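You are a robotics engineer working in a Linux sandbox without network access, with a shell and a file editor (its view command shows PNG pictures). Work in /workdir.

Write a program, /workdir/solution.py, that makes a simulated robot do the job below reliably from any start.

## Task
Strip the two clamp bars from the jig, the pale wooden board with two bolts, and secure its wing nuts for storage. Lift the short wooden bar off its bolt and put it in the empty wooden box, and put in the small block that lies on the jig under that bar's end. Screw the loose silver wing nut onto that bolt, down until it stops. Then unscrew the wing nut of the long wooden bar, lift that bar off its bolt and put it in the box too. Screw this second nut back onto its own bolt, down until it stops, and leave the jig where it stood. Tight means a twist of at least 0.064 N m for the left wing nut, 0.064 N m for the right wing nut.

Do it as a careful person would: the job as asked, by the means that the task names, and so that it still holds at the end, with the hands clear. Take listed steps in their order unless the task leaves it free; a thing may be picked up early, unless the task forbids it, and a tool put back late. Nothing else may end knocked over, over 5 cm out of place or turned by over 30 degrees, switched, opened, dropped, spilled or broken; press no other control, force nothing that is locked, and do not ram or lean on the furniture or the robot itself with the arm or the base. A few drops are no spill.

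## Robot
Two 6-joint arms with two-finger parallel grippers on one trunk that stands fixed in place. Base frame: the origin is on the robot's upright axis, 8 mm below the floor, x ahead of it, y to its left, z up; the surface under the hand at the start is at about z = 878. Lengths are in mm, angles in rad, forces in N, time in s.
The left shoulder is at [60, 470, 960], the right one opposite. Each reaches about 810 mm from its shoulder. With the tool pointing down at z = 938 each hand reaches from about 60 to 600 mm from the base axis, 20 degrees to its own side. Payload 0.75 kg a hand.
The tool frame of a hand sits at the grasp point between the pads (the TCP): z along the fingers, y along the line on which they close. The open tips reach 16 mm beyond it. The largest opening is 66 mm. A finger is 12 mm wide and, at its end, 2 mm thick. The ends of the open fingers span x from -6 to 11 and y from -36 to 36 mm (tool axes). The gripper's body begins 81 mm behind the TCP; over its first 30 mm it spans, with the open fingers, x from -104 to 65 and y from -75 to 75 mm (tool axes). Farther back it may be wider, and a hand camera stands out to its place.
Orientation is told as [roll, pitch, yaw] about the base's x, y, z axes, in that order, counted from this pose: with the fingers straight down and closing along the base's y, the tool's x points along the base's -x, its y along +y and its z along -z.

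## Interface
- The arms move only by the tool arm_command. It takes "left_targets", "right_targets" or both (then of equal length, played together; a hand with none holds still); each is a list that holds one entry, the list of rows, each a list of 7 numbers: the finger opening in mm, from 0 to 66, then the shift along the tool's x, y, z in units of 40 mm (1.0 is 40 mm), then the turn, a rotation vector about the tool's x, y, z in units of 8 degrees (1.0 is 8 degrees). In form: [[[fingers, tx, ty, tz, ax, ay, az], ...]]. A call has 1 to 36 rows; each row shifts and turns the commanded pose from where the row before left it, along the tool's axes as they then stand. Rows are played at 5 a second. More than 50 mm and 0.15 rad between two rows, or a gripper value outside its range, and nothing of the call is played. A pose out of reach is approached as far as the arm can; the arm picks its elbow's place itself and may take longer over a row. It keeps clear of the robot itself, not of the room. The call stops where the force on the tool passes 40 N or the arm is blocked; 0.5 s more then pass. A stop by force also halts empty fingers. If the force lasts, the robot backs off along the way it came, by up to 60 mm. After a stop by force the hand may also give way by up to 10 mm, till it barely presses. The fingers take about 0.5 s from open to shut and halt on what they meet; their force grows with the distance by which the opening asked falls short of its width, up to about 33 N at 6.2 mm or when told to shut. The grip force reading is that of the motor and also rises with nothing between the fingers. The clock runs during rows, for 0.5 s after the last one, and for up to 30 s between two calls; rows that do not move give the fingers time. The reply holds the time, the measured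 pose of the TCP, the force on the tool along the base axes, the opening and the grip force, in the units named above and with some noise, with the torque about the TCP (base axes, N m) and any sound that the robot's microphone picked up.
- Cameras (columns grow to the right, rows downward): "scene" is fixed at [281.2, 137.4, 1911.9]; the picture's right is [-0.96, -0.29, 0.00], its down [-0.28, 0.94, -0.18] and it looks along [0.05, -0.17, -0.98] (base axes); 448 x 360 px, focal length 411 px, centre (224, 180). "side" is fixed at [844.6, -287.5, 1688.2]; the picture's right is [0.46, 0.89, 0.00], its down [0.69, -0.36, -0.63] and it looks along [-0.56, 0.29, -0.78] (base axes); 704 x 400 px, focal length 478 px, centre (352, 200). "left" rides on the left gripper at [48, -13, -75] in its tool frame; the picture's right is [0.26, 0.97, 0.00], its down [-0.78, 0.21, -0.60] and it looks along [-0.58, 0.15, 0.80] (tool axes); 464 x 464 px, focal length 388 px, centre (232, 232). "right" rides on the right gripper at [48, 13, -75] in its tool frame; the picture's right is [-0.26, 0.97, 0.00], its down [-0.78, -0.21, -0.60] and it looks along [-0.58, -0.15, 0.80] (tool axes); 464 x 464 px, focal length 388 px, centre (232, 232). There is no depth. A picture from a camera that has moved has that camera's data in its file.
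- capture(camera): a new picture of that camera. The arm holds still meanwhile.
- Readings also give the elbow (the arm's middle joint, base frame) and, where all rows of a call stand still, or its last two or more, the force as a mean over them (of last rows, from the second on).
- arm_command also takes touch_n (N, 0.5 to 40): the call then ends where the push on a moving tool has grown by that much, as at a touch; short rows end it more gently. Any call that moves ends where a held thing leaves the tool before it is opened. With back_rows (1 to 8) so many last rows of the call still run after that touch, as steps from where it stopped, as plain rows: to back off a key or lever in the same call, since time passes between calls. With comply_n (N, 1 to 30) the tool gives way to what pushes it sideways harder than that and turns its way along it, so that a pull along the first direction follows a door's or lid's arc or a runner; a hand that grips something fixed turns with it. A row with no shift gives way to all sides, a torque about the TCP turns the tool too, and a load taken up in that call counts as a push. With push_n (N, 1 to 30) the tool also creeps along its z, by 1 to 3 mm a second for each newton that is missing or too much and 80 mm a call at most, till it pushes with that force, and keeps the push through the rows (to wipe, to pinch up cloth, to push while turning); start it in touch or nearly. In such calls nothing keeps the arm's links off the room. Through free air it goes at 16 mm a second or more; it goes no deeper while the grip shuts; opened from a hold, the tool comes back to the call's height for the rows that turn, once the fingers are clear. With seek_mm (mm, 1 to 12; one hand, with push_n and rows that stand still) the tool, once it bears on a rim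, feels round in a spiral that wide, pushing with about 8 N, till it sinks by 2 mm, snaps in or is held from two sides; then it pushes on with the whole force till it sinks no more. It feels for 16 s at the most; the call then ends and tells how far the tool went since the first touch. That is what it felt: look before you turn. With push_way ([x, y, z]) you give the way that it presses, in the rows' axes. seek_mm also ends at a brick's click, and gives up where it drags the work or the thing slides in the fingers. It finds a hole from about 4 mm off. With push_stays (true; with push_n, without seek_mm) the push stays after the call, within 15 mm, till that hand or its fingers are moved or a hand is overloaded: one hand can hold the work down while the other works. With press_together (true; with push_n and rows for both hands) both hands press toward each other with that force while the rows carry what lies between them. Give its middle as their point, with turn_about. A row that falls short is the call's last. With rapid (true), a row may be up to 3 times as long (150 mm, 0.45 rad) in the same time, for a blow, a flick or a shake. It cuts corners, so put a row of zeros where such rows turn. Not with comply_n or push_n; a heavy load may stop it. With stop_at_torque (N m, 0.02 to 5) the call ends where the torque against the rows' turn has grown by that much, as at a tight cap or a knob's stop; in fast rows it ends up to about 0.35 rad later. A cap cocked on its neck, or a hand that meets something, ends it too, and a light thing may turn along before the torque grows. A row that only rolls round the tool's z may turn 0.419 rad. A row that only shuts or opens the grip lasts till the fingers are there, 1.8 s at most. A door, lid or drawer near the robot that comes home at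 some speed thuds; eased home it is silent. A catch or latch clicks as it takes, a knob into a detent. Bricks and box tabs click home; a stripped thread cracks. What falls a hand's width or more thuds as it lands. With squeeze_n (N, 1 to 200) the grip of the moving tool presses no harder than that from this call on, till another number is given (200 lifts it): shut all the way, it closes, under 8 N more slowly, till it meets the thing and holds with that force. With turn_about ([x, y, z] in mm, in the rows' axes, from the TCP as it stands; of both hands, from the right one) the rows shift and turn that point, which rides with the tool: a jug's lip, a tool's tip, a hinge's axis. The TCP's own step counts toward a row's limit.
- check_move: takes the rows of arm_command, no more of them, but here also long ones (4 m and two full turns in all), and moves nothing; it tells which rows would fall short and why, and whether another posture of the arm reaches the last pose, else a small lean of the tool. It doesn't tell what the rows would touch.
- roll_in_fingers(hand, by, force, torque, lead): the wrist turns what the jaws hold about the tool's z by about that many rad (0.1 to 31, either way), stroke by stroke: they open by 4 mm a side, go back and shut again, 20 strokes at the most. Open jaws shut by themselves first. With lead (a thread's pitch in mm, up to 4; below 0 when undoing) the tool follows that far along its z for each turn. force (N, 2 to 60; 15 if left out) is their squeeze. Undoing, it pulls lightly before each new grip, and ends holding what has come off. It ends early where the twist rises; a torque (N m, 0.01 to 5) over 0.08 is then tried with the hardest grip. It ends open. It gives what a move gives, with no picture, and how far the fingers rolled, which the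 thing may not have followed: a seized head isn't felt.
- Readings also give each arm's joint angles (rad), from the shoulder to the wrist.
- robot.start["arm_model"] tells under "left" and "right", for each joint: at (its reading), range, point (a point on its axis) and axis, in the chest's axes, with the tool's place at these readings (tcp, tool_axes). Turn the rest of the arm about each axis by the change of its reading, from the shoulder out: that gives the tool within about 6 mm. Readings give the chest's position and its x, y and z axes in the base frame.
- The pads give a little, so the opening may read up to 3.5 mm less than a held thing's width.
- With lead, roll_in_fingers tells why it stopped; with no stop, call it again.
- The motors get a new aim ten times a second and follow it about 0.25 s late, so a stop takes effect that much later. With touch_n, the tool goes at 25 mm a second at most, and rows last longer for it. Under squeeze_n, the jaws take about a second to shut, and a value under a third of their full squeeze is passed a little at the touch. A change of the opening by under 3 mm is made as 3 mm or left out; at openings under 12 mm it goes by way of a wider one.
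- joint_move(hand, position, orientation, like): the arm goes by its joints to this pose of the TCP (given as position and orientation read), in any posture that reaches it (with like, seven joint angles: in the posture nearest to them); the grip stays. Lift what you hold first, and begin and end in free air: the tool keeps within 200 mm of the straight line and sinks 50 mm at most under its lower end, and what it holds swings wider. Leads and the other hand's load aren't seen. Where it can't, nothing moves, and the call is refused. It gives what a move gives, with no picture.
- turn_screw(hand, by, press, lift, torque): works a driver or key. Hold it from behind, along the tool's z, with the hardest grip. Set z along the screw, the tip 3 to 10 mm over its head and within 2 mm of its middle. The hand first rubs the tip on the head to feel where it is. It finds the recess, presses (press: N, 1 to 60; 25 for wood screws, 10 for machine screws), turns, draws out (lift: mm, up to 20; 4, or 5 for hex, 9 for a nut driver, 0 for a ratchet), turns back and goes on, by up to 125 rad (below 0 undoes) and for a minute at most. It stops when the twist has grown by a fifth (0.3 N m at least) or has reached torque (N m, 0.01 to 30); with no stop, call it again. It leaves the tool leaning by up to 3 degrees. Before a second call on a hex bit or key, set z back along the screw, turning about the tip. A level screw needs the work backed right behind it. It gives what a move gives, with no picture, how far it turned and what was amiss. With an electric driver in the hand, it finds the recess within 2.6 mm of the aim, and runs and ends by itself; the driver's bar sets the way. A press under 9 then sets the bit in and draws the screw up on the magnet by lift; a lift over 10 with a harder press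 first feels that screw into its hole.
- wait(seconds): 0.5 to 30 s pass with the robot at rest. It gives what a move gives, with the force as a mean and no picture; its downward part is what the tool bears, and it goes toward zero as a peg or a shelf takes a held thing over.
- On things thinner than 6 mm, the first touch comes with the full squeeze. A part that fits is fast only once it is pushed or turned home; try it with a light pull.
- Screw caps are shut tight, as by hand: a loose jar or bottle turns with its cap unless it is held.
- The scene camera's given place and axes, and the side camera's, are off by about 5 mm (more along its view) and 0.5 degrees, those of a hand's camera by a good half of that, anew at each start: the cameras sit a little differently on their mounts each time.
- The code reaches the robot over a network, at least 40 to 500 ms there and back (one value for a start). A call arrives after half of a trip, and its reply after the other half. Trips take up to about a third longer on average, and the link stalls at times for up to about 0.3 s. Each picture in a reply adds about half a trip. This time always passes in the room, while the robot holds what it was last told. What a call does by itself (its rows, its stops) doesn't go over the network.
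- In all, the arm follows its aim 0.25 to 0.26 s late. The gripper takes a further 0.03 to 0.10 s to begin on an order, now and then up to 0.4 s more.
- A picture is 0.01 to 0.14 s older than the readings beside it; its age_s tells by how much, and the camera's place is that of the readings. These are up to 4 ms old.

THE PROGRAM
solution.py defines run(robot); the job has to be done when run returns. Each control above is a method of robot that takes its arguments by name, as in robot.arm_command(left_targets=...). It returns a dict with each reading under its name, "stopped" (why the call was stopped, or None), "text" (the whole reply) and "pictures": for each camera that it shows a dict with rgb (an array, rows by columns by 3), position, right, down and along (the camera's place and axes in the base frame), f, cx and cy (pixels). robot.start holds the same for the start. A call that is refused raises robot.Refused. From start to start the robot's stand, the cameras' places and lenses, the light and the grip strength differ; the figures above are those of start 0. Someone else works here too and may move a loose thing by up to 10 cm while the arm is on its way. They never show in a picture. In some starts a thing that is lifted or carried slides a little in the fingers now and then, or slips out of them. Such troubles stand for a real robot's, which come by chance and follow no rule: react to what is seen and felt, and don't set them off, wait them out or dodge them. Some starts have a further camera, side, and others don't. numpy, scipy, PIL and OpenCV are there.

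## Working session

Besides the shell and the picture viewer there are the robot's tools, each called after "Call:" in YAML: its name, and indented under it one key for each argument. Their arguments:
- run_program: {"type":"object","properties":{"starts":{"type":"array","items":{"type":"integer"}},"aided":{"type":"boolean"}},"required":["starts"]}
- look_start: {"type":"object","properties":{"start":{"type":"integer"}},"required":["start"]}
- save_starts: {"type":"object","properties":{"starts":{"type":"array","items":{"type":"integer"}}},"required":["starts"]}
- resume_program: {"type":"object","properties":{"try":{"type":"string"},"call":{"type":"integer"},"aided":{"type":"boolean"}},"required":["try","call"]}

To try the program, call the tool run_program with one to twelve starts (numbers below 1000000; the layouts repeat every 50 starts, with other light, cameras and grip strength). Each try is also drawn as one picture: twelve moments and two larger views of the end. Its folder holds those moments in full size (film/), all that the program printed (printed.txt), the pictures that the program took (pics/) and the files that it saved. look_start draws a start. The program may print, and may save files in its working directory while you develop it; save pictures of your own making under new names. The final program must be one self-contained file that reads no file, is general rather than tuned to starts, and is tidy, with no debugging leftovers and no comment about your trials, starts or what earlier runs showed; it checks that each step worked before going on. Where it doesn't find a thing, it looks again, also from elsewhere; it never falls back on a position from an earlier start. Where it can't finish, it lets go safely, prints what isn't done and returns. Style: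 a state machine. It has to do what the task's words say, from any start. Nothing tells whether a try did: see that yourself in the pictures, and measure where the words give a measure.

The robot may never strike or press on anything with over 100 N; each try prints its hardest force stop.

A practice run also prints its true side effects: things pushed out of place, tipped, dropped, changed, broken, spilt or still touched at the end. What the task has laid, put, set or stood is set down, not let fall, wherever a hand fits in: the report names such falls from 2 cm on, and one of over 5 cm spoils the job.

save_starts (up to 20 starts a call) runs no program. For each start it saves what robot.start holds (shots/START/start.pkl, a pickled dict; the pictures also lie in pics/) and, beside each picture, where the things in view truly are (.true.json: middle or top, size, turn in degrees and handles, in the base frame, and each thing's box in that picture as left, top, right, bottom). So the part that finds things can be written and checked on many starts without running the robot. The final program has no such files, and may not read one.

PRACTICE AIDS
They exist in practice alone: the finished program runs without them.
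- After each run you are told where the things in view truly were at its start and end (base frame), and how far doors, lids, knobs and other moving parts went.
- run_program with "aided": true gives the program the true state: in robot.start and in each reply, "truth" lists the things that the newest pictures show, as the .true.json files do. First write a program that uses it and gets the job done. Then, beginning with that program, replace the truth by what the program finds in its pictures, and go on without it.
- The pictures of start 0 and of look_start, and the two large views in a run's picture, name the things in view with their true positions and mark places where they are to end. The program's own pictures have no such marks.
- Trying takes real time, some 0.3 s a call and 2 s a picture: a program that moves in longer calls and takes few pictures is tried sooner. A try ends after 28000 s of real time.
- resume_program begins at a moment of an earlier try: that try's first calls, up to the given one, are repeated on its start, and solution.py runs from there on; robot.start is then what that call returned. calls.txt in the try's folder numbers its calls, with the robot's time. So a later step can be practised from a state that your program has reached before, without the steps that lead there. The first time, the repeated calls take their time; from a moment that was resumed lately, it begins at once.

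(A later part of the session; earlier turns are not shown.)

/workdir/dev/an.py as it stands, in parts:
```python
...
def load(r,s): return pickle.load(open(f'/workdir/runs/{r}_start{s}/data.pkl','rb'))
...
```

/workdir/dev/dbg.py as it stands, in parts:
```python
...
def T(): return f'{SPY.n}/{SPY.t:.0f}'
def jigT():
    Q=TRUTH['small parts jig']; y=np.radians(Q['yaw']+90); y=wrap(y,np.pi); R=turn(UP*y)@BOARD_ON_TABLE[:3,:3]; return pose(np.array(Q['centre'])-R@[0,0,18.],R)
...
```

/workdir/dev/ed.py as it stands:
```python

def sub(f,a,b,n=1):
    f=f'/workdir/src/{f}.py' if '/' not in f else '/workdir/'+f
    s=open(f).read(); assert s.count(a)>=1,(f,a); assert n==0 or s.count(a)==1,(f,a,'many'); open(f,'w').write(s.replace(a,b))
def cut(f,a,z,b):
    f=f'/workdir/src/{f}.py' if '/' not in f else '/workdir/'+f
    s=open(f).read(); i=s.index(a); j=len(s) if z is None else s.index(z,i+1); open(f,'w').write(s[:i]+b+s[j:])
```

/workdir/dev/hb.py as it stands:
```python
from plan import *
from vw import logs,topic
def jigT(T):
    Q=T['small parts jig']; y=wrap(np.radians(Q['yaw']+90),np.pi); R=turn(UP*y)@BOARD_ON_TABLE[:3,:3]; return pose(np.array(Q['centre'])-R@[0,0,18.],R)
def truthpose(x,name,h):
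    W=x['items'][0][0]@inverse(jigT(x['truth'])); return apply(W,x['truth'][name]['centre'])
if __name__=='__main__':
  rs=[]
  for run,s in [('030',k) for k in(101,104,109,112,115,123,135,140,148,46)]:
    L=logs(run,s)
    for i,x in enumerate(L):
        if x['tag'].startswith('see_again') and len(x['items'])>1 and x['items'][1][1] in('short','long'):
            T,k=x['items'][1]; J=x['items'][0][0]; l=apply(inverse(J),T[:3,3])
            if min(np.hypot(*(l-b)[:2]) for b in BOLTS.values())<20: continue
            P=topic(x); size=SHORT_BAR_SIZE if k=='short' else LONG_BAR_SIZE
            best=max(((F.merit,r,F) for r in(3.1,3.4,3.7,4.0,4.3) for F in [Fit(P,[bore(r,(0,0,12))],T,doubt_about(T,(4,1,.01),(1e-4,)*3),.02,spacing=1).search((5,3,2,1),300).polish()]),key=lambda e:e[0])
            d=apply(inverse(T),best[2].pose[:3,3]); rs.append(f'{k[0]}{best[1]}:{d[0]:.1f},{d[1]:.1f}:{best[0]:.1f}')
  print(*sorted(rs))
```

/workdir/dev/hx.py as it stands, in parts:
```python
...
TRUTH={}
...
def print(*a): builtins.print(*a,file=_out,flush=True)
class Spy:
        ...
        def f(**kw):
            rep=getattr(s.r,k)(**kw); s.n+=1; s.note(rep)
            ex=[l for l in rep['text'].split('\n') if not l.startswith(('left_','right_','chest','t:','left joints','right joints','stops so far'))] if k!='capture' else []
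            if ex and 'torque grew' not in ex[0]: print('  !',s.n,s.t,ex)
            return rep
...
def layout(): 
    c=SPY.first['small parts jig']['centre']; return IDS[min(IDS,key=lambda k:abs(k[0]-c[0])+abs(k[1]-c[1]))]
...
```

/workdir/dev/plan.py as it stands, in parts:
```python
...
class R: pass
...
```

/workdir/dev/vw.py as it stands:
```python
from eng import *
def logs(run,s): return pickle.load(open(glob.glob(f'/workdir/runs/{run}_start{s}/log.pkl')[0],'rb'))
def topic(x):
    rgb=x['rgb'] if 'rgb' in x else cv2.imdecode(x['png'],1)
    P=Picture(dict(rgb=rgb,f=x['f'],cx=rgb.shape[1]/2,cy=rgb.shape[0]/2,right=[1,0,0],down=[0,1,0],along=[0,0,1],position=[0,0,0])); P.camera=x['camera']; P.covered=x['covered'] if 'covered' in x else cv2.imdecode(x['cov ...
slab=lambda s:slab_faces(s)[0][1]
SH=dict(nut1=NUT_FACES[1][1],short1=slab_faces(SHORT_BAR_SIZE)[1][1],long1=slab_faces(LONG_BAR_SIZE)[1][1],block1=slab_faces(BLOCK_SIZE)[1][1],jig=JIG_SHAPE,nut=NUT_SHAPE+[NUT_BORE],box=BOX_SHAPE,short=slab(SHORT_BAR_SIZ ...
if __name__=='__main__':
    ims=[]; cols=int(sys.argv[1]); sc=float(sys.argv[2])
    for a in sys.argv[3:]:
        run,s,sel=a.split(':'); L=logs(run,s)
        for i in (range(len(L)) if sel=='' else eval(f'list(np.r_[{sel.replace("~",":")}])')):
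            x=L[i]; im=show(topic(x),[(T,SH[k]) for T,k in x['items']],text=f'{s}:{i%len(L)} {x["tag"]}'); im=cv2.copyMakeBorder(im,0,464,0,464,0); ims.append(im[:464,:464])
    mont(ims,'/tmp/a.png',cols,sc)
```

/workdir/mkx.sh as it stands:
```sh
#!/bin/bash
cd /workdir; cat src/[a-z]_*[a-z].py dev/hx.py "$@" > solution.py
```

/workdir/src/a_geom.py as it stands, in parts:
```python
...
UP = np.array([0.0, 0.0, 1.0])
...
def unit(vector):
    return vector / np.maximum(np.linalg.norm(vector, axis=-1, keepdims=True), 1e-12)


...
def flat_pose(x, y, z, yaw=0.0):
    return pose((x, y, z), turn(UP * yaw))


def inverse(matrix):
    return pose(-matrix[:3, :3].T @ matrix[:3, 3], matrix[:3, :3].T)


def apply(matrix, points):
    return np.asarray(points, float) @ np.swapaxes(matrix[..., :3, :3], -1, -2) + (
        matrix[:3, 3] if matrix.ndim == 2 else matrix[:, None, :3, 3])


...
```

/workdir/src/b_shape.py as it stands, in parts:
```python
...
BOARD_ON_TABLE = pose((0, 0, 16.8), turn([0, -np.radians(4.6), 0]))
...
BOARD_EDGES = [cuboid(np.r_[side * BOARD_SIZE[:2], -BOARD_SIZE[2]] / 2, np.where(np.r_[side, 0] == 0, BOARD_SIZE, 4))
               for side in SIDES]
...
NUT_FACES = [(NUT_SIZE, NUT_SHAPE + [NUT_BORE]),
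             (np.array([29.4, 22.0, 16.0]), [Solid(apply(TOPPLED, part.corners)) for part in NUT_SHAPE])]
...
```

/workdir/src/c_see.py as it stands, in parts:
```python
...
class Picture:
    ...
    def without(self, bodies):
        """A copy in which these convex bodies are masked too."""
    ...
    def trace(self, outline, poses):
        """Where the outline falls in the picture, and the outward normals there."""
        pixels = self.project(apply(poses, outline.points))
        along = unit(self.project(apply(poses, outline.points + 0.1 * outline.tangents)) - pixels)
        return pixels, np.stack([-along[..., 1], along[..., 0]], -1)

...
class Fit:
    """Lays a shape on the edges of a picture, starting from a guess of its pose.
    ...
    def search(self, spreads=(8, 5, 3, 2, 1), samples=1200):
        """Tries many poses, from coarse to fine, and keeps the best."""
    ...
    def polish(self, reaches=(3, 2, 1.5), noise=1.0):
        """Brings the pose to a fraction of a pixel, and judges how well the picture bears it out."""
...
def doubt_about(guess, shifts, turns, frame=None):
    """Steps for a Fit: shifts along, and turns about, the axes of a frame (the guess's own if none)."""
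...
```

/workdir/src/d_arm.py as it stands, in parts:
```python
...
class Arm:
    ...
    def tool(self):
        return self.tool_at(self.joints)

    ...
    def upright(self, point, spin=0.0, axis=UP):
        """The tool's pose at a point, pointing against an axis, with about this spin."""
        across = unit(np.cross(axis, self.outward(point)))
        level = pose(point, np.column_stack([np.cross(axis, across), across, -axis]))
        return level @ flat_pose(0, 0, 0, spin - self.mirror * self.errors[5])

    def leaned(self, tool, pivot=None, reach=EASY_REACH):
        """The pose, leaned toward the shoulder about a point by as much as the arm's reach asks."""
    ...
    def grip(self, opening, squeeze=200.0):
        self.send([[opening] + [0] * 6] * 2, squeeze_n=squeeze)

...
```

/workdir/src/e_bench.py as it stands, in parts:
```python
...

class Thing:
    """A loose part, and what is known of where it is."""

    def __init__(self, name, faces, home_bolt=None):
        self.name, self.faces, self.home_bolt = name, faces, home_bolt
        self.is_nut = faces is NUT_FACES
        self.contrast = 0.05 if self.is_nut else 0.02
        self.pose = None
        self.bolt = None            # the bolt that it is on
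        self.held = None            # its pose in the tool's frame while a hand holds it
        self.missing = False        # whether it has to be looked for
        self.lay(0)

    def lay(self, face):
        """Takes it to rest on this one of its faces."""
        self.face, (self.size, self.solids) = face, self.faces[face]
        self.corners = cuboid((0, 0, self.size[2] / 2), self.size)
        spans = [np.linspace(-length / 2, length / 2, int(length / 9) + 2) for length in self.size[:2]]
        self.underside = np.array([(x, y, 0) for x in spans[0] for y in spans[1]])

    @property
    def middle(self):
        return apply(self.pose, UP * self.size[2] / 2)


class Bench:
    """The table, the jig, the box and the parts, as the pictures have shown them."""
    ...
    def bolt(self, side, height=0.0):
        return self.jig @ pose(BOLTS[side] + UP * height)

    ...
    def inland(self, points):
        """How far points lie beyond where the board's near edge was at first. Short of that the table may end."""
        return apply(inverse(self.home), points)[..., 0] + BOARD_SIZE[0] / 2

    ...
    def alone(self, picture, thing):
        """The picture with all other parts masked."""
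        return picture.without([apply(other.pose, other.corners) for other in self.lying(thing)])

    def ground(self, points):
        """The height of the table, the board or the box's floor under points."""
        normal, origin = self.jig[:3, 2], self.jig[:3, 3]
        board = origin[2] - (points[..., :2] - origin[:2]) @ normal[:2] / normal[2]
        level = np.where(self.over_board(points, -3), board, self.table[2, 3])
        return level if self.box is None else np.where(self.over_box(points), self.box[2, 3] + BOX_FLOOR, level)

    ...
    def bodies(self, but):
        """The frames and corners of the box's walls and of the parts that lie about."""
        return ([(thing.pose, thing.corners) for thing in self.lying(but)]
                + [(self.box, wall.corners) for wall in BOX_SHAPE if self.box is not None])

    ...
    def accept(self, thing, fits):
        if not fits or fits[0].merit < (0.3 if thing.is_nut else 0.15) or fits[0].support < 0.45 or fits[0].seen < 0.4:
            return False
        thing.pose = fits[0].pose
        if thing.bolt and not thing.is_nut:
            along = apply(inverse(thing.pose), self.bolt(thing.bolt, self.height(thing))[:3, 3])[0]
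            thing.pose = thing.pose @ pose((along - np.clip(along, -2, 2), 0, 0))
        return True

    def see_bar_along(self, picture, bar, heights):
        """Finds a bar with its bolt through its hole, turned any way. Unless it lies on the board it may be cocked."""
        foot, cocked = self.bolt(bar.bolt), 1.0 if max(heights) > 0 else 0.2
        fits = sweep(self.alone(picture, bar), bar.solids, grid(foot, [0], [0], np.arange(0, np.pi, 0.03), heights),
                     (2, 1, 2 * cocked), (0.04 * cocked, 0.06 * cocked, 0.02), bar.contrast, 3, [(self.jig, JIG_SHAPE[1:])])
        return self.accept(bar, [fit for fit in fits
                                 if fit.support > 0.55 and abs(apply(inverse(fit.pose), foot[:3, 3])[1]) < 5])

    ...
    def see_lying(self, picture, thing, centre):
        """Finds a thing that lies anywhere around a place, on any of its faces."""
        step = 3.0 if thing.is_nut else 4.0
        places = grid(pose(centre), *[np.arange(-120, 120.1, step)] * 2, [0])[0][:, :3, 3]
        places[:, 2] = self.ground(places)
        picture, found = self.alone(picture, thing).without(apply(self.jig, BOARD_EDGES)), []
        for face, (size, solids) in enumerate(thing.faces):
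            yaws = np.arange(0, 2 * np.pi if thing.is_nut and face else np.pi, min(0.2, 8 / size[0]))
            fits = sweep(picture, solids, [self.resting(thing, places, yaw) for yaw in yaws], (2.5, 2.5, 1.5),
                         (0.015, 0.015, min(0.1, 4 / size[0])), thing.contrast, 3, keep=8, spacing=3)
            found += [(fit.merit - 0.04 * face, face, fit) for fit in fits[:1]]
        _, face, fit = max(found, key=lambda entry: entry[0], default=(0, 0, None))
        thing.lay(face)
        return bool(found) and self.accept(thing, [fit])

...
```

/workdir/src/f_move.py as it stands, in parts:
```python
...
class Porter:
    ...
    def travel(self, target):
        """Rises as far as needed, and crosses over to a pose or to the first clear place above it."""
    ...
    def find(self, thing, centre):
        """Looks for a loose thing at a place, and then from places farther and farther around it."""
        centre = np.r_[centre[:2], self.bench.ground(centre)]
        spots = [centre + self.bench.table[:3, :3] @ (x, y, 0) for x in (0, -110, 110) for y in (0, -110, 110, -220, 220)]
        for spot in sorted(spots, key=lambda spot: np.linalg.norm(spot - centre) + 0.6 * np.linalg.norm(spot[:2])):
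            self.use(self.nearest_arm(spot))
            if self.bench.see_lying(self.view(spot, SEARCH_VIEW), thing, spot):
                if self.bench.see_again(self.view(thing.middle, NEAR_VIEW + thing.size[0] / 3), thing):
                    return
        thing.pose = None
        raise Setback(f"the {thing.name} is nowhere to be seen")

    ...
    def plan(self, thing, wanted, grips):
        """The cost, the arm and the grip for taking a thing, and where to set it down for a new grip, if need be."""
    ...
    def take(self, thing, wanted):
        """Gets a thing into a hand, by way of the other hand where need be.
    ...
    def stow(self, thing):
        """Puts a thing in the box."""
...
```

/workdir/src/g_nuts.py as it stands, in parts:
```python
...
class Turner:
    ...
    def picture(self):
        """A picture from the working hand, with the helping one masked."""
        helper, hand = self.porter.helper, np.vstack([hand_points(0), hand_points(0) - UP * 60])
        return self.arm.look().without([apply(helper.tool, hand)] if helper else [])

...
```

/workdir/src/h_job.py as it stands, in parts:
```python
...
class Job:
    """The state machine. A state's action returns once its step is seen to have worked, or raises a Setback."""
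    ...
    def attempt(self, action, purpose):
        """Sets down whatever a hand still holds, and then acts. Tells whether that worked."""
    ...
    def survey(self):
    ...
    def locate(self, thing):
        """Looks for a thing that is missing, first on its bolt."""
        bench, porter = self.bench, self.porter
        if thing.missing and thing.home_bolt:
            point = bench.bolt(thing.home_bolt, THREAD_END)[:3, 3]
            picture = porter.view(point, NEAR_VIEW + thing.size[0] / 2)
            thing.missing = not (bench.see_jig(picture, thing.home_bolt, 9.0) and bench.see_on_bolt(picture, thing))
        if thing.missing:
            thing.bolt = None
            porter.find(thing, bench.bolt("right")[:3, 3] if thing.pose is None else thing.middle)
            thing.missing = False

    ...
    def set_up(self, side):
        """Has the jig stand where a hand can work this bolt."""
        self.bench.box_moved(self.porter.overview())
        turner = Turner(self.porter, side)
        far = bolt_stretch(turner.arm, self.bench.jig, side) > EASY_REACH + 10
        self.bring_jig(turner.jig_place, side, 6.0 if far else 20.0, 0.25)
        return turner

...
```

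```bash
cd /workdir/dev && cat > _e.py <<'EOF'
from ed import *
sub('e_bench','''        return self.accept(bar, [fit for fit in fits
                                 if fit.support > 0.55 and abs(apply(inverse(fit.pose), foot[:3, 3])[1]) < 5])''','''        return self.accept(bar, [fit for fit in fits if abs(apply(inverse(fit.pose), foot[:3, 3])[1]) < 5])''')
sub('h_job','''        """Looks for a thing that is missing, first on its bolt."""''','''        """Looks for a thing that is missing, first on its bolt if it may be there."""''')
sub('h_job','if thing.missing and thing.home_bolt:','if thing.missing and thing.home_bolt and (thing.is_nut or thing.bolt or thing.pose is None):')
sub('e_bench','''        picture, found = self.alone(picture, thing).without(apply(self.jig, BOARD_EDGES)), []
''','''        picture = picture.without([*apply(self.jig, BOARD_EDGES), *(apply(*body) for body in self.bodies(thing))])
        found = []
''')
EOF
python _e.py; rm _e.py
cat > hb3.py <<'EOF'
from hb import *
import plan
_sw=sweep; R=[]
def sw(*a,**k): r=_sw(*a,**k); R.append(r); return r
plan.sweep=sw
TN={'short':'short hold-down bar','long':'long hold-down bar','block':'heel block'}
for a in sys.argv[1:]:
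    run,s,mx=a.split(':'); L=logs(run,s); n=0; TR=pickle.load(open(f'/workdir/runs/{run}_start{s}/trace.pkl','rb'))
    box=[x['items'][0][0] for x in L if x['tag'].startswith('box')][0]
    for i,x in enumerate(L):
        if x['tag'].startswith('see_lying') and len(x['items'])>1 and x['items'][1][1].rstrip('1') in('short','long') and n<int(mx):
            n+=1; b=Bench(); b.home=b.jig=x['items'][0][0]; b.table=L[0]['items'][0][0]@inverse(BOARD_ON_TABLE); b.box=box
            e=[e for e in TR if e['n']<=int(x['tag'].split(' c')[1])][-1]
            for t in b.things: t.pose=e['things'][t.name]
            k=x['items'][1][1].rstrip('1'); th=getattr(b,k+'_bar'); P=topic(x); R.clear(); t0=time.time()
            d=P.camera[:3,:3]@unit(np.array([0,-.28,1.])); c=P.camera[:3,3]+d*(b.jig[2,3]-P.camera[2,3])/d[2]
            r=b.see_lying(P,th,c); F=R[0][0]
            H=Fit(F.picture,th.faces[0][1][1:2],F.pose,doubt_about(F.pose,(3,.5,.1),(1e-3,)*3),.05).search((3,2,1),200).polish()
            print(a,i,k,r,th.face,*[f'm{f[0].merit:.2f} s{f[0].support:.2f} v{f[0].seen:.1f}' for f in R],f'hole {H.merit:.2f}',(th.middle-truthpose(x,TN[k],0)).round().astype(int),x['truth'][TN[k]]['tilt'],f'{time.time()-t0:.0f}s')
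EOF
python hb3.py 030:46:3 030:11:2 030:104:3 030:140:1 & python hb3.py 028:30:3 030:3:3 029:15:9; wait
```

```text
030:46:3 13 short True 0 m0.53 s0.76 v1.0 m0.40 s0.65 v1.0 hole 0.77 [ 2  1 -3] 175 8s
030:11:2 13 short True 1 m0.35 s0.58 v0.7 m0.46 s0.85 v0.7 hole 0.00 [ 1 -1  1] 90 8s
030:11:2 18 short True 1 m0.32 s0.61 v0.7 m0.46 s0.81 v0.7 hole 0.00 [0 0 1] 90 7s
030:104:3 66 long True 0 m0.50 s0.73 v1.0 m0.34 s0.40 v1.0 hole 0.76 [ 0 -3 -3] 5 17s
030:104:3 78 long True 0 m0.52 s0.91 v0.7 m0.36 s0.65 v0.8 hole 0.74 [-4 -3 -4] 20 17s
030:140:1 69 long True 0 m0.53 s0.80 v1.0 m0.35 s0.48 v0.9 hole 0.76 [ 1 -4 -2] 5 16s
028:30:3 16 short True 0 m0.59 s0.79 v0.9 m0.42 s0.45 v0.9 hole 0.76 [-2  0  0] 5 8s
028:30:3 67 long True 0 m0.53 s0.88 v0.9 m0.32 s0.42 v0.9 hole 0.73 [-3 -3  1] 5 19s
030:3:3 13 short True 0 m0.24 s0.63 v0.5 m0.28 s0.55 v0.8 hole 0.00 [233   1  31] 0 7s
030:3:3 20 short True 1 m0.29 s0.31 v1.0 m0.37 s0.52 v0.9 hole -0.06 [225 -82  43] 0 7s
030:3:3 26 short False 0 m0.30 s0.27 v0.9 m0.33 s0.53 v0.9 hole -0.10 [199  -2  91] 0 7s
029:15:9 88 long True 1 m0.24 s0.30 v0.9 m0.35 s0.77 v0.6 hole 0.04 [ 11 145 877] 0 17s
029:15:9 93 long True 0 m0.50 s0.73 v0.9 m0.52 s0.77 v0.9 hole 0.11 [  2 108 870] 0 16s
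029:15:9 95 long True 1 m0.43 s0.42 v1.0 m0.53 s0.60 v1.0 hole 0.03 [-43  15 876] 0 15s
029:15:9 101 long True 0 m0.58 s0.76 v1.0 m0.50 s0.61 v1.0 hole 0.10 [-33  -1 870] 0 15s
029:15:9 108 long True 1 m0.50 s0.54 v1.0 m0.54 s0.64 v1.0 hole 0.12 [-11 -18 875] 0 15s
029:15:9 115 long True 1 m0.43 s0.44 v0.9 m0.52 s0.80 v0.9 hole 0.17 [  2 -11 877] 0 15s
029:15:9 122 long True 1 m0.42 s0.63 v0.9 m0.54 s0.84 v0.9 hole 0.09 [  4 -13 875] 0 15s
029:15:9 129 long True 0 m0.51 s0.80 v0.9 m0.52 s0.55 v1.0 hole 0.03 [  2 -39 866] 0 15s
```

```bash
cd /workdir/dev && python vw.py 4 0.7 029:15:88,95,115,122 030:3:13,20 030:11:13 030:104:78
```

```text
(no output)
```

View /tmp/a.png

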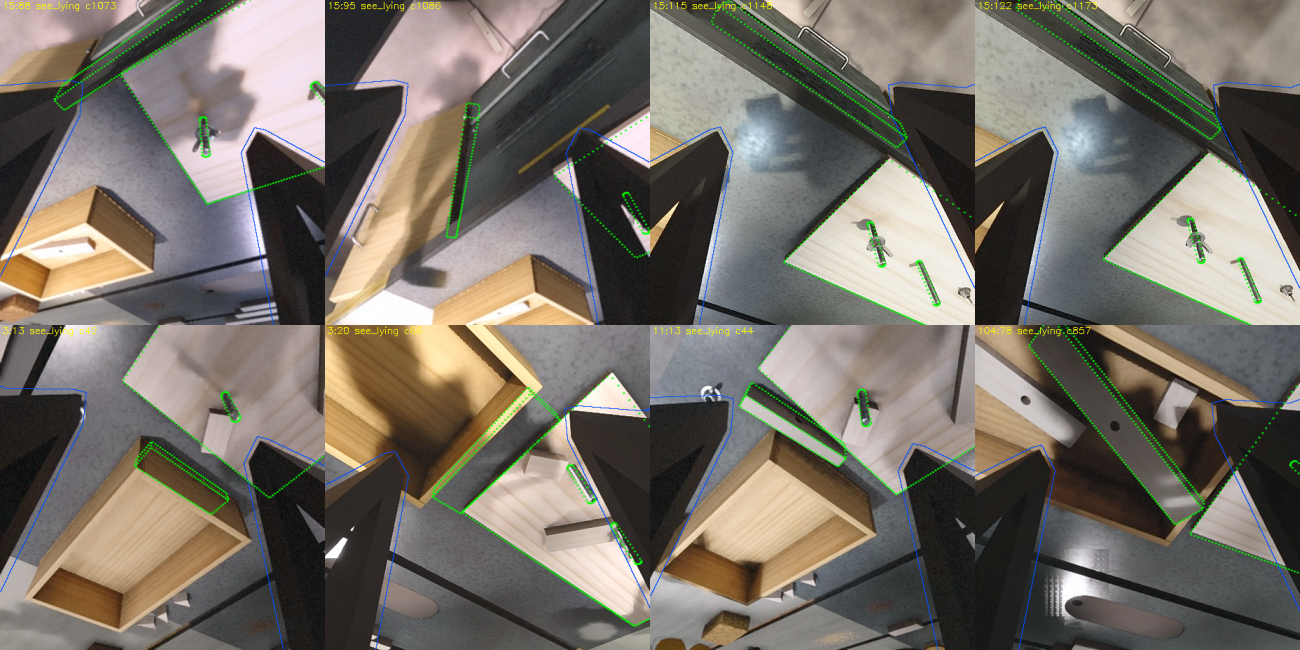

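```bash
cd /workdir/dev && cat > _e.py <<'EOF'
from ed import *
sub('e_bench','''        self.is_nut = faces is NUT_FACES
''','''        self.is_nut = faces is NUT_FACES
        self.is_bar = bool(home_bolt) and not self.is_nut
''')
sub('e_bench','if thing.bolt and not thing.is_nut:','if thing.bolt and thing.is_bar:')
sub('e_bench','''        places[:, 2] = self.ground(places)
''','''        places = places[self.inland(places) > -TABLE_LIP]
''')
sub('e_bench','''            found += [(fit.merit - 0.04 * face, face, fit) for fit in fits[:1]]''','''            found += [(fit.merit - 0.04 * face, face, fit) for fit in fits if not thing.is_bar or is_bar(fit, face)]''')
sub('e_bench','''class Thing:''','''TABLE_LIP = 45.0        # how far before the board a thing can still lie on the table


def is_bar(fit, on_edge):
    """Straight edges are common, so a bar has to show its hole, or else to fit very well."""
    if on_edge:
        return fit.merit > 0.38 and fit.support > 0.7
    hole = Fit(fit.picture, fit.solids[1:2], fit.pose, doubt_about(fit.pose, (3, 0.5, 0.1), np.full(3, 1e-3)), 0.05)
    return hole.search((3, 2, 1), 200).polish().merit > 0.35


class Thing:''')
EOF
python _e.py; rm _e.py
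cat > n2.py <<'EOF'
_main=main
def main(robot):
    global JOB
    if layout() not in (3,11,46,16,27,31): return _main(robot)
    JOB=j=Job(robot); j.survey(); b,p=j.bench,j.porter; n=b.short_bar; rnd=np.random.default_rng(layout()+100)
    if layout() in (16,31): j.attempt(lambda:j.stow(b.short_bar),'x'); n=b.block
    def fix():
        j.set_up('right'); j.locate(n)
        p.take(n,lambda a,g:0.)
    for k in range(16):
        for a in range(3):
            if j.attempt(fix,'fix'): break
        else: break
        print('== GOT',T(),a)
        y=rnd.uniform(-205,-120) if p.arm.side=='right' else rnd.uniform(-165,-70)
        at=b.jig@flat_pose(rnd.uniform(-70,0),y,rnd.uniform(25,60))
        p.travel(p.arm.leaned(p.arm.upright(at[:3,3]+UP*18,rnd.uniform(-1.5,1.5)))); p.arm.grip(50); n.pose=p.arm.tool@n.held; p.load=n.held=None; n.missing=True
        robot.capture(camera='scene'); t=TRUTH[TN[n.name]]; print('== DROP',apply(inverse(b.jig),n.middle).round(),apply(inverse(jigT()),t['centre']).round(),t['tilt'])
    print('END',T())
EOF
python hb3.py 030:46:1 030:11:1 030:104:2 & python hb3.py 030:3:3 029:15:2; wait; cd ..;  ./mkx.sh dev/dbg.py dev/n2.py; python -c "import solution"
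```

```text
030:46:1 13 short True 0 m0.53 s0.76 v1.0 m0.40 s0.65 v1.0 hole 0.77 [ 2  1 -3] 175 8s
030:11:1 13 short True 1 m0.35 s0.58 v0.7 m0.46 s0.85 v0.7 hole 0.00 [ 1 -1  1] 90 8s
030:104:2 66 long True 0 m0.50 s0.73 v1.0 m0.34 s0.25 v1.0 hole 0.76 [ 0 -3 -3] 5 15s
030:104:2 78 long True 0 m0.52 s0.91 v0.7 m0.36 s0.65 v0.8 hole 0.74 [-4 -3 -4] 20 17s
030:3:3 13 short False 0 m0.24 s0.63 v0.5 m0.28 s0.55 v0.8 hole 0.00 [149  38 120] 0 8s
030:3:3 20 short False 0 m0.29 s0.31 v1.0 m0.37 s0.52 v0.9 hole -0.06 [199 -11  30] 0 8s
030:3:3 26 short False 0 m0.30 s0.27 v0.9 m0.33 s0.53 v0.9 hole -0.10 [199  -2  91] 0 7s
029:15:2 88 long False 0 m0.24 s0.28 v0.9 m0.35 s0.77 v0.6 hole 0.05 [ 56 114 878] 0 15s
029:15:2 93 long True 1 m0.50 s0.73 v0.9 m0.52 s0.77 v0.9 hole 0.11 [ -1 131 878] 0 11s
```

```bash
cd /workdir/dev && cat > _e.py <<'EOF'
from ed import *
sub('f_move','''        for spot in sorted(spots, key''','''        spots = [spot for spot in spots if self.bench.inland(spot) > -TABLE_LIP]
        for spot in sorted(spots, key''')
EOF
python _e.py; rm _e.py; cd ..;  ./mkx.sh dev/dbg.py dev/n2.py; python -c "import solution"
```

```text
(no output)
```

Call:
run_program:
  starts: [3,11,46,16,27,31,205,210,214,220,223,233]
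  aided: true

```text
start 3: the program ran to its end; ended at 424 s after 229 calls; force stops 0; side effects: none; picture: runs/031_start3/film.png
truly, at the start (base frame, mm): short hold-down bar middle [323.0, 41.0, 897.0], turned -31.0 degrees; kit box top [361.0, -155.0, 868.0], turned -90.0 degrees; heel block middle [337.0, 15.0, 886.0], turned -60.0 degrees; small parts jig middle [339.0, 175.0, 897.0], turned -90.0 degrees; long hold-down bar middle [331.0, 143.0, 885.0], turned -36.0 degrees; left wing nut middle [333.0, 140.0, 913.0], turned -90.0 degrees; kit box middle [361.0, -155.0, 893.0], turned -90.0 degrees; right wing nut middle [231.0, -55.0, 871.0], turned -90.0 degrees; pine offcut middle [505.0, -226.0, 870.0], turned -125.0 degrees; pine offcut middle [511.0, -271.0, 870.0], turned -9.0 degrees; pine offcut middle [502.0, -316.0, 870.0], turned -133.0 degrees
truly, at the end (base frame, mm): short hold-down bar middle [304.0, -19.0, 869.0], turned 180.0 degrees; kit box top [361.0, -156.0, 868.0], turned -90.0 degrees; heel block middle [333.0, 26.0, 886.0], turned -60.0 degrees; small parts jig middle [337.0, 178.0, 897.0], turned -91.0 degrees; long hold-down bar middle [329.0, 146.0, 885.0], turned -37.0 degrees; right wing nut middle [231.0, -55.0, 871.0], turned -90.0 degrees; left wing nut middle [330.0, 143.0, 913.0], turned -91.0 degrees; kit box middle [361.0, -156.0, 893.0], turned -90.0 degrees; pine offcut middle [502.0, -316.0, 870.0], turned -133.0 degrees; pine offcut middle [505.0, -226.0, 870.0], turned -125.0 degrees; pine offcut middle [511.0, -271.0, 870.0], turned -9.0 degrees; sanding block middle [510.0, -496.0, 878.0], turned -82.0 degrees; table insert middle [662.0, 24.0, 858.0], turned -90.0 degrees

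start 11: the program ran to its end; ended at 251 s after 124 calls; force stops 0; side effects: none; picture: runs/031_start11/film.png
truly, at the start (base frame, mm): short hold-down bar middle [366.0, -13.0, 897.0], turned -29.0 degrees; kit box top [411.0, -208.0, 868.0], turned -88.0 degrees; heel block middle [381.0, -39.0, 886.0], turned -58.0 degrees; small parts jig middle [378.0, 121.0, 898.0], turned -88.0 degrees; long hold-down bar middle [371.0, 89.0, 885.0], turned -34.0 degrees; left wing nut middle [373.0, 86.0, 914.0], turned -88.0 degrees; right wing nut middle [278.0, -112.0, 871.0], turned -88.0 degrees; kit box middle [411.0, -208.0, 893.0], turned -88.0 degrees; pine offcut middle [558.0, -274.0, 870.0], turned -123.0 degrees; pine offcut middle [565.0, -318.0, 870.0], turned -7.0 degrees; pine offcut middle [558.0, -364.0, 870.0], turned -132.0 degrees
truly, at the end (base frame, mm): short hold-down bar middle [315.0, -70.0, 875.0], turned 174.0 degrees; kit box top [411.0, -208.0, 868.0], turned -88.0 degrees; heel block middle [409.0, -51.0, 888.0], turned -64.0 degrees; small parts jig middle [378.0, 120.0, 898.0], turned -88.0 degrees; long hold-down bar middle [372.0, 88.0, 885.0], turned -34.0 degrees; right wing nut middle [278.0, -113.0, 871.0], turned -88.0 degrees; left wing nut middle [374.0, 86.0, 914.0], turned -88.0 degrees; kit box middle [411.0, -208.0, 893.0], turned -88.0 degrees; pine offcut middle [558.0, -274.0, 870.0], turned -123.0 degrees; pine offcut middle [565.0, -318.0, 870.0], turned -7.0 degrees; pine offcut middle [558.0, -364.0, 870.0], turned -132.0 degrees; table insert middle [706.0, -19.0, 858.0], turned -88.0 degrees

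start 46: the program ran to its end; ended at 712 s after 435 calls; force stops 0; side effects: none; picture: runs/031_start46/film.png
truly, at the start (base frame, mm): short hold-down bar middle [385.0, 97.0, 902.0], turned -26.0 degrees; kit box top [443.0, -95.0, 873.0], turned -84.0 degrees; heel block middle [402.0, 73.0, 891.0], turned -54.0 degrees; small parts jig middle [388.0, 232.0, 902.0], turned -84.0 degrees; long hold-down bar middle [384.0, 199.0, 890.0], turned -31.0 degrees; right wing nut middle [304.0, -8.0, 876.0], turned -84.0 degrees; left wing nut middle [386.0, 197.0, 918.0], turned -84.0 degrees; kit box middle [443.0, -95.0, 898.0], turned -84.0 degrees; pine offcut middle [593.0, -150.0, 875.0], turned -119.0 degrees; pine offcut middle [604.0, -194.0, 875.0], turned -3.0 degrees; pine offcut middle [600.0, -240.0, 875.0], turned -128.0 degrees
truly, at the end (base frame, mm): short hold-down bar middle [392.0, 155.0, 890.0], turned 145.0 degrees; kit box top [443.0, -95.0, 873.0], turned -84.0 degrees; heel block middle [429.0, 102.0, 894.0], turned -16.0 degrees; small parts jig middle [386.0, 238.0, 902.0], turned -85.0 degrees; long hold-down bar middle [381.0, 206.0, 890.0], turned -31.0 degrees; left wing nut middle [383.0, 203.0, 918.0], turned -85.0 degrees; right wing nut middle [304.0, -15.0, 876.0], turned -107.0 degrees; kit box middle [443.0, -95.0, 898.0], turned -84.0 degrees; table insert middle [724.0, 114.0, 863.0], turned -84.0 degrees; pine offcut middle [593.0, -150.0, 875.0], turned -119.0 degrees; sanding block middle [626.0, -418.0, 883.0], turned -76.0 degrees; pine offcut middle [600.0, -240.0, 875.0], turned -128.0 degrees; pine offcut middle [604.0, -194.0, 875.0], turned -3.0 degrees

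start 16: the program ran to its end; ended at 352 s after 167 calls; force stops 1, the hardest at 40 N; side effects: none; picture: runs/031_start16/film.png
truly, at the start (base frame, mm): short hold-down bar middle [384.0, -57.0, 900.0], turned -35.0 degrees; kit box top [411.0, -256.0, 870.0], turned -93.0 degrees; heel block middle [397.0, -84.0, 889.0], turned -63.0 degrees; small parts jig middle [408.0, 75.0, 900.0], turned -94.0 degrees; long hold-down bar middle [399.0, 44.0, 887.0], turned -40.0 degrees; left wing nut middle [400.0, 41.0, 916.0], turned -94.0 degrees; right wing nut middle [287.0, -148.0, 874.0], turned -93.0 degrees; kit box middle [411.0, -256.0, 895.0], turned -93.0 degrees; pine offcut middle [551.0, -334.0, 873.0], turned -129.0 degrees; pine offcut middle [553.0, -383.0, 875.0], turned -12.0 degrees; pine offcut middle [542.0, -424.0, 873.0], turned -137.0 degrees
truly, at the end (base frame, mm): short hold-down bar middle [417.0, -296.0, 877.0], turned 72.0 degrees; kit box top [411.0, -257.0, 870.0], turned -93.0 degrees; heel block middle [382.0, -121.0, 876.0], turned 166.0 degrees; small parts jig middle [406.0, 74.0, 900.0], turned -93.0 degrees; long hold-down bar middle [397.0, 42.0, 887.0], turned -40.0 degrees; kit box middle [411.0, -257.0, 895.0], turned -93.0 degrees; right wing nut middle [287.0, -148.0, 874.0], turned -93.0 degrees; pine offcut middle [542.0, -424.0, 873.0], turned -137.0 degrees; pine offcut middle [553.0, -383.0, 875.0], turned -12.0 degrees; pine offcut middle [551.0, -334.0, 873.0], turned -129.0 degrees; sanding block middle [540.0, -604.0, 880.0], turned -85.0 degrees; left wing nut middle [399.0, 40.0, 916.0], turned -93.0 degrees

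start 27: the program did not end by itself; ended at 217 s after 88 calls; force stops 0; side effects: hold down on the floor; picture: runs/031_start27/film.png
truly, at the start (base frame, mm): short hold-down bar middle [344.0, 1.0, 898.0], turned -33.0 degrees; kit box top [376.0, -196.0, 869.0], turned -92.0 degrees; heel block middle [357.0, -25.0, 888.0], turned -62.0 degrees; small parts jig middle [363.0, 135.0, 899.0], turned -92.0 degrees; long hold-down bar middle [355.0, 103.0, 886.0], turned -38.0 degrees; left wing nut middle [356.0, 100.0, 915.0], turned -92.0 degrees; right wing nut middle [249.0, -92.0, 872.0], turned -92.0 degrees; kit box middle [376.0, -196.0, 894.0], turned -92.0 degrees; pine offcut middle [518.0, -270.0, 872.0], turned -127.0 degrees; pine offcut middle [523.0, -315.0, 872.0], turned -11.0 degrees; pine offcut middle [511.0, -358.0, 874.0], turned -135.0 degrees
truly, at the end (base frame, mm): short hold-down bar middle [268.0, 75.0, 0.0], turned -70.0 degrees; kit box top [377.0, -196.0, 869.0], turned -92.0 degrees; heel block middle [356.0, -24.0, 888.0], turned -62.0 degrees; small parts jig middle [363.0, 135.0, 899.0], turned -92.0 degrees; long hold-down bar middle [354.0, 104.0, 886.0], turned -38.0 degrees; kit box middle [377.0, -196.0, 894.0], turned -92.0 degrees; right wing nut middle [245.0, -94.0, 872.0], turned -82.0 degrees; pine offcut middle [518.0, -270.0, 872.0], turned -127.0 degrees; pine offcut middle [523.0, -315.0, 872.0], turned -11.0 degrees; pine offcut middle [511.0, -358.0, 874.0], turned -135.0 degrees; left wing nut middle [356.0, 101.0, 915.0], turned -92.0 degrees; sanding block middle [516.0, -540.0, 879.0], turned -84.0 degrees

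start 31: the program ran to its end; ended at 412 s after 256 calls; force stops 0; side effects: heel block on the floor; heel block was dropped, not set down; picture: runs/031_start31/film.png
truly, at the start (base frame, mm): short hold-down bar middle [373.0, 62.0, 903.0], turned -28.0 degrees; kit box top [423.0, -132.0, 874.0], turned -87.0 degrees; heel block middle [389.0, 37.0, 892.0], turned -57.0 degrees; small parts jig middle [382.0, 197.0, 903.0], turned -87.0 degrees; long hold-down bar middle [376.0, 164.0, 890.0], turned -33.0 degrees; left wing nut middle [378.0, 162.0, 919.0], turned -87.0 degrees; right wing nut middle [288.0, -39.0, 877.0], turned -87.0 degrees; kit box middle [423.0, -132.0, 899.0], turned -87.0 degrees; pine offcut middle [570.0, -194.0, 876.0], turned -122.0 degrees; pine offcut middle [579.0, -242.0, 878.0], turned -6.0 degrees; pine offcut middle [570.0, -282.0, 878.0], turned -130.0 degrees
truly, at the end (base frame, mm): short hold-down bar middle [434.0, -178.0, 880.0], turned -103.0 degrees; kit box top [423.0, -132.0, 874.0], turned -87.0 degrees; heel block middle [226.0, 36.0, 6.0], turned -161.0 degrees; small parts jig middle [383.0, 198.0, 903.0], turned -87.0 degrees; long hold-down bar middle [377.0, 165.0, 890.0], turned -33.0 degrees; left wing nut middle [379.0, 163.0, 919.0], turned -87.0 degrees; kit box middle [423.0, -132.0, 899.0], turned -87.0 degrees; right wing nut middle [288.0, -39.0, 877.0], turned -87.0 degrees; pine offcut middle [570.0, -194.0, 876.0], turned -122.0 degrees; table insert middle [713.0, 64.0, 864.0], turned -87.0 degrees; pine offcut middle [579.0, -242.0, 878.0], turned -6.0 degrees; pine offcut middle [570.0, -282.0, 878.0], turned -130.0 degrees; shortest gable log middle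 [812.0, 70.0, 876.0], turned -87.0 degrees; short gable log middle [847.0, 80.0, 876.0], turned -87.0 degrees; sanding block middle [591.0, -463.0, 884.0], turned -79.0 degrees; long gable log middle [892.0, 74.0, 876.0], turned -87.0 degrees

start 205: the program ran to its end; ended at 452 s after 265 calls; force stops 0; side effects: none; picture: runs/031_start205/film.png
truly, at the start (base frame, mm): short hold-down bar middle [381.0, 12.0, 898.0], turned -35.0 degrees; kit box top [408.0, -186.0, 869.0], turned -93.0 degrees; heel block middle [393.0, -14.0, 888.0], turned -63.0 degrees; small parts jig middle [404.0, 145.0, 899.0], turned -93.0 degrees; long hold-down bar middle [395.0, 113.0, 886.0], turned -40.0 degrees; left wing nut middle [396.0, 111.0, 915.0], turned -93.0 degrees; right wing nut middle [284.0, -78.0, 872.0], turned -93.0 degrees; kit box middle [408.0, -186.0, 894.0], turned -93.0 degrees; pine offcut middle [547.0, -264.0, 871.0], turned -128.0 degrees; pine offcut middle [551.0, -309.0, 871.0], turned -12.0 degrees; pine offcut middle [539.0, -354.0, 871.0], turned -137.0 degrees
truly, at the end (base frame, mm): short hold-down bar middle [411.0, -228.0, 875.0], turned -108.0 degrees; kit box top [408.0, -186.0, 869.0], turned -93.0 degrees; heel block middle [372.0, -113.0, 876.0], turned 176.0 degrees; small parts jig middle [402.0, 155.0, 899.0], turned -94.0 degrees; long hold-down bar middle [392.0, 123.0, 886.0], turned -40.0 degrees; kit box middle [408.0, -186.0, 894.0], turned -93.0 degrees; left wing nut middle [394.0, 120.0, 915.0], turned -94.0 degrees; pine offcut middle [539.0, -354.0, 871.0], turned -137.0 degrees; pine offcut middle [551.0, -309.0, 871.0], turned -12.0 degrees; pine offcut middle [547.0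, -264.0, 871.0], turned -128.0 degrees; sanding block middle [537.0, -534.0, 879.0], turned -85.0 degrees; right wing nut middle [417.0, 46.0, 890.0], turned -152.0 degrees

start 210: the program ran to its end; ended at 2080 s after 1257 calls; force stops 0; side effects: none; picture: runs/031_start210/film.png
truly, at the start (base frame, mm): short hold-down bar middle [439.0, 52.0, 902.0], turned -27.0 degrees; kit box top [492.0, -141.0, 873.0], turned -86.0 degrees; heel block middle [455.0, 28.0, 891.0], turned -56.0 degrees; small parts jig middle [445.0, 187.0, 903.0], turned -86.0 degrees; long hold-down bar middle [440.0, 154.0, 890.0], turned -32.0 degrees; right wing nut middle [355.0, -50.0, 876.0], turned -86.0 degrees; left wing nut middle [441.0, 152.0, 919.0], turned -86.0 degrees; kit box middle [492.0, -141.0, 898.0], turned -86.0 degrees
truly, at the end (base frame, mm): short hold-down bar middle [493.0, -185.0, 879.0], turned -102.0 degrees; kit box top [485.0, -142.0, 873.0], turned -87.0 degrees; heel block middle [512.0, -96.0, 880.0], turned -86.0 degrees; small parts jig middle [439.0, 186.0, 903.0], turned -85.0 degrees; long hold-down bar middle [469.0, -120.0, 885.0], turned -96.0 degrees; left wing nut middle [437.0, 151.0, 919.0], turned 32.0 degrees; kit box middle [485.0, -142.0, 898.0], turned -87.0 degrees; right wing nut middle [432.0, 52.0, 917.0], turned -41.0 degrees; pine offcut middle [645.0, -290.0, 875.0], turned -129.0 degrees
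truly, parts that move: mitre gauge head turns from 0 (shut) to 60 (open) degrees: -0 at the start, -0 to -0 on the way, -0 at the end; mitre lock knob turns from 0 (shut) to 120 (open) degrees: -0 at the start, -0 to -0 on the way, -0 at the end

start 214: the program ran to its end; ended at 2567 s after 1560 calls; force stops 0; side effects: none; picture: runs/031_start214/film.png
truly, at the start (base frame, mm): short hold-down bar middle [440.0, 8.0, 910.0], turned -32.0 degrees; kit box top [476.0, -189.0, 880.0], turned -91.0 degrees; heel block middle [454.0, -18.0, 899.0], turned -61.0 degrees; small parts jig middle [458.0, 142.0, 910.0], turned -91.0 degrees; long hold-down bar middle [450.0, 110.0, 897.0], turned -37.0 degrees; right wing nut middle [348.0, -87.0, 884.0], turned -91.0 degrees; left wing nut middle [452.0, 107.0, 926.0], turned -91.0 degrees; kit box middle [476.0, -189.0, 905.0], turned -91.0 degrees; pine offcut middle [621.0, -258.0, 886.0], turned 144.0 degrees
truly, at the end (base frame, mm): short hold-down bar middle [493.0, -229.0, 887.0], turned 74.0 degrees; kit box top [476.0, -188.0, 880.0], turned -91.0 degrees; heel block middle [443.0, -132.0, 888.0], turned -91.0 degrees; small parts jig middle [450.0, 142.0, 910.0], turned -88.0 degrees; long hold-down bar middle [469.0, -168.0, 887.0], turned -106.0 degrees; kit box middle [476.0, -188.0, 905.0], turned -91.0 degrees; left wing nut middle [445.0, 107.0, 926.0], turned 26.0 degrees; pine offcut middle [615.0, -351.0, 883.0], turned -134.0 degrees; pine offcut middle [625.0, -306.0, 883.0], turned -10.0 degrees; pine offcut middle [621.0, -258.0, 886.0], turned 144.0 degrees; right wing nut middle [435.0, 8.0, 925.0], turned -23.0 degrees; sanding block middle [621.0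, -531.0, 890.0], turned -83.0 degrees
truly, parts that move: mitre gauge head turns from 0 (shut) to 60 (open) degrees: -0 at the start, -0 to -0 on the way, -0 at the end

start 220: the program ran to its end; ended at 2004 s after 1216 calls; force stops 0; side effects: none; picture: runs/031_start220/film.png
truly, at the start (base frame, mm): short hold-down bar middle [486.0, 73.0, 908.0], turned -35.0 degrees; kit box top [511.0, -125.0, 879.0], turned -94.0 degrees; heel block middle [498.0, 47.0, 897.0], turned -64.0 degrees; small parts jig middle [511.0, 206.0, 908.0], turned -94.0 degrees; long hold-down bar middle [501.0, 174.0, 895.0], turned -40.0 degrees; right wing nut middle [388.0, -17.0, 882.0], turned -94.0 degrees; kit box middle [511.0, -125.0, 904.0], turned -94.0 degrees; left wing nut middle [502.0, 172.0, 924.0], turned -94.0 degrees
truly, at the end (base frame, mm): short hold-down bar middle [519.0, -168.0, 885.0], turned -108.0 degrees; kit box top [511.0, -125.0, 879.0], turned -94.0 degrees; heel block middle [544.0, -83.0, 886.0], turned 42.0 degrees; small parts jig middle [505.0, 206.0, 908.0], turned -92.0 degrees; long hold-down bar middle [496.0, -107.0, 885.0], turned 80.0 degrees; left wing nut middle [498.0, 172.0, 924.0], turned 67.0 degrees; kit box middle [511.0, -125.0, 904.0], turned -94.0 degrees; right wing nut middle [481.0, 74.0, 923.0], turned 165.0 degrees; sanding block middle [638.0, -474.0, 889.0], turned -86.0 degrees; pine offcut middle [642.0, -294.0, 881.0], turned -137.0 degrees
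truly, parts that move: mitre gauge head turns from 0 (shut) to 60 (open) degrees: -0 at the start, -0 to -0 on the way, -0 at the end; mitre lock knob turns from 0 (shut) to 120 (open) degrees: -0 at the start, -0 to -0 on the way, -0 at the end

start 223: the program ran to its end; ended at 2399 s after 1342 calls; force stops 1, the hardest at 40 N; side effects: none; picture: runs/031_start223/film.png
truly, at the start (base frame, mm): short hold-down bar middle [479.0, -36.0, 913.0], turned -37.0 degrees; kit box top [498.0, -235.0, 884.0], turned -96.0 degrees; heel block middle [491.0, -63.0, 903.0], turned -65.0 degrees; small parts jig middle [508.0, 95.0, 914.0], turned -96.0 degrees; long hold-down bar middle [497.0, 64.0, 901.0], turned -42.0 degrees; right wing nut middle [379.0, -123.0, 887.0], turned -96.0 degrees; left wing nut middle [499.0, 61.0, 930.0], turned -96.0 degrees; kit box middle [498.0, -235.0, 909.0], turned -96.0 degrees
truly, at the end (base frame, mm): short hold-down bar middle [511.0, -276.0, 890.0], turned 63.0 degrees; kit box top [495.0, -235.0, 884.0], turned -96.0 degrees; heel block middle [463.0, -161.0, 891.0], turned 175.0 degrees; small parts jig middle [500.0, 97.0, 914.0], turned -91.0 degrees; long hold-down bar middle [482.0, -217.0, 890.0], turned 70.0 degrees; kit box middle [495.0, -235.0, 909.0], turned -96.0 degrees; pine offcut middle [623.0, -409.0, 886.0], turned -139.0 degrees; pine offcut middle [637.0, -365.0, 886.0], turned -15.0 degrees; pine offcut middle [632.0, -317.0, 889.0], turned -131.0 degrees; right wing nut middle [477.0, -35.0, 929.0], turned -103.0 degrees; left wing nut middle [493.0, 62.0, 930.0], turned 55.0 degrees

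start 233: the program ran to its end; ended at 1943 s after 1264 calls; force stops 0; side effects: none; picture: runs/031_start233/film.png
truly, at the start (base frame, mm): short hold-down bar middle [385.0, 25.0, 900.0], turned -30.0 degrees; kit box top [430.0, -170.0, 870.0], turned -88.0 degrees; heel block middle [400.0, -1.0, 889.0], turned -58.0 degrees; small parts jig middle [397.0, 159.0, 900.0], turned -88.0 degrees; long hold-down bar middle [390.0, 127.0, 887.0], turned -35.0 degrees; left wing nut middle [392.0, 124.0, 916.0], turned -88.0 degrees; right wing nut middle [297.0, -74.0, 874.0], turned -88.0 degrees; kit box middle [430.0, -170.0, 895.0], turned -88.0 degrees; pine offcut middle [576.0, -236.0, 873.0], turned -123.0 degrees; pine offcut middle [584.0, -281.0, 873.0], turned -7.0 degrees
truly, at the end (base frame, mm): short hold-down bar middle [438.0, -214.0, 877.0], turned -104.0 degrees; kit box top [429.0, -170.0, 870.0], turned -88.0 degrees; heel block middle [389.0, -101.0, 878.0], turned 1.0 degrees; small parts jig middle [391.0, 160.0, 900.0], turned -87.0 degrees; long hold-down bar middle [419.0, -150.0, 877.0], turned -112.0 degrees; kit box middle [429.0, -170.0, 895.0], turned -88.0 degrees; left wing nut middle [387.0, 125.0, 916.0], turned -106.0 degrees; pine offcut middle [579.0, -322.0, 880.0], turned 138.0 degrees; pine offcut middle [584.0, -281.0, 873.0], turned -7.0 degrees; pine offcut middle [576.0, -236.0, 873.0], turned -123.0 degrees; right wing nut middle [379.0, 26.0, 915.0], turned 167.0 degrees; sanding block middle [590.0, -506.0, 880.0], turned -80.0 degrees
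```

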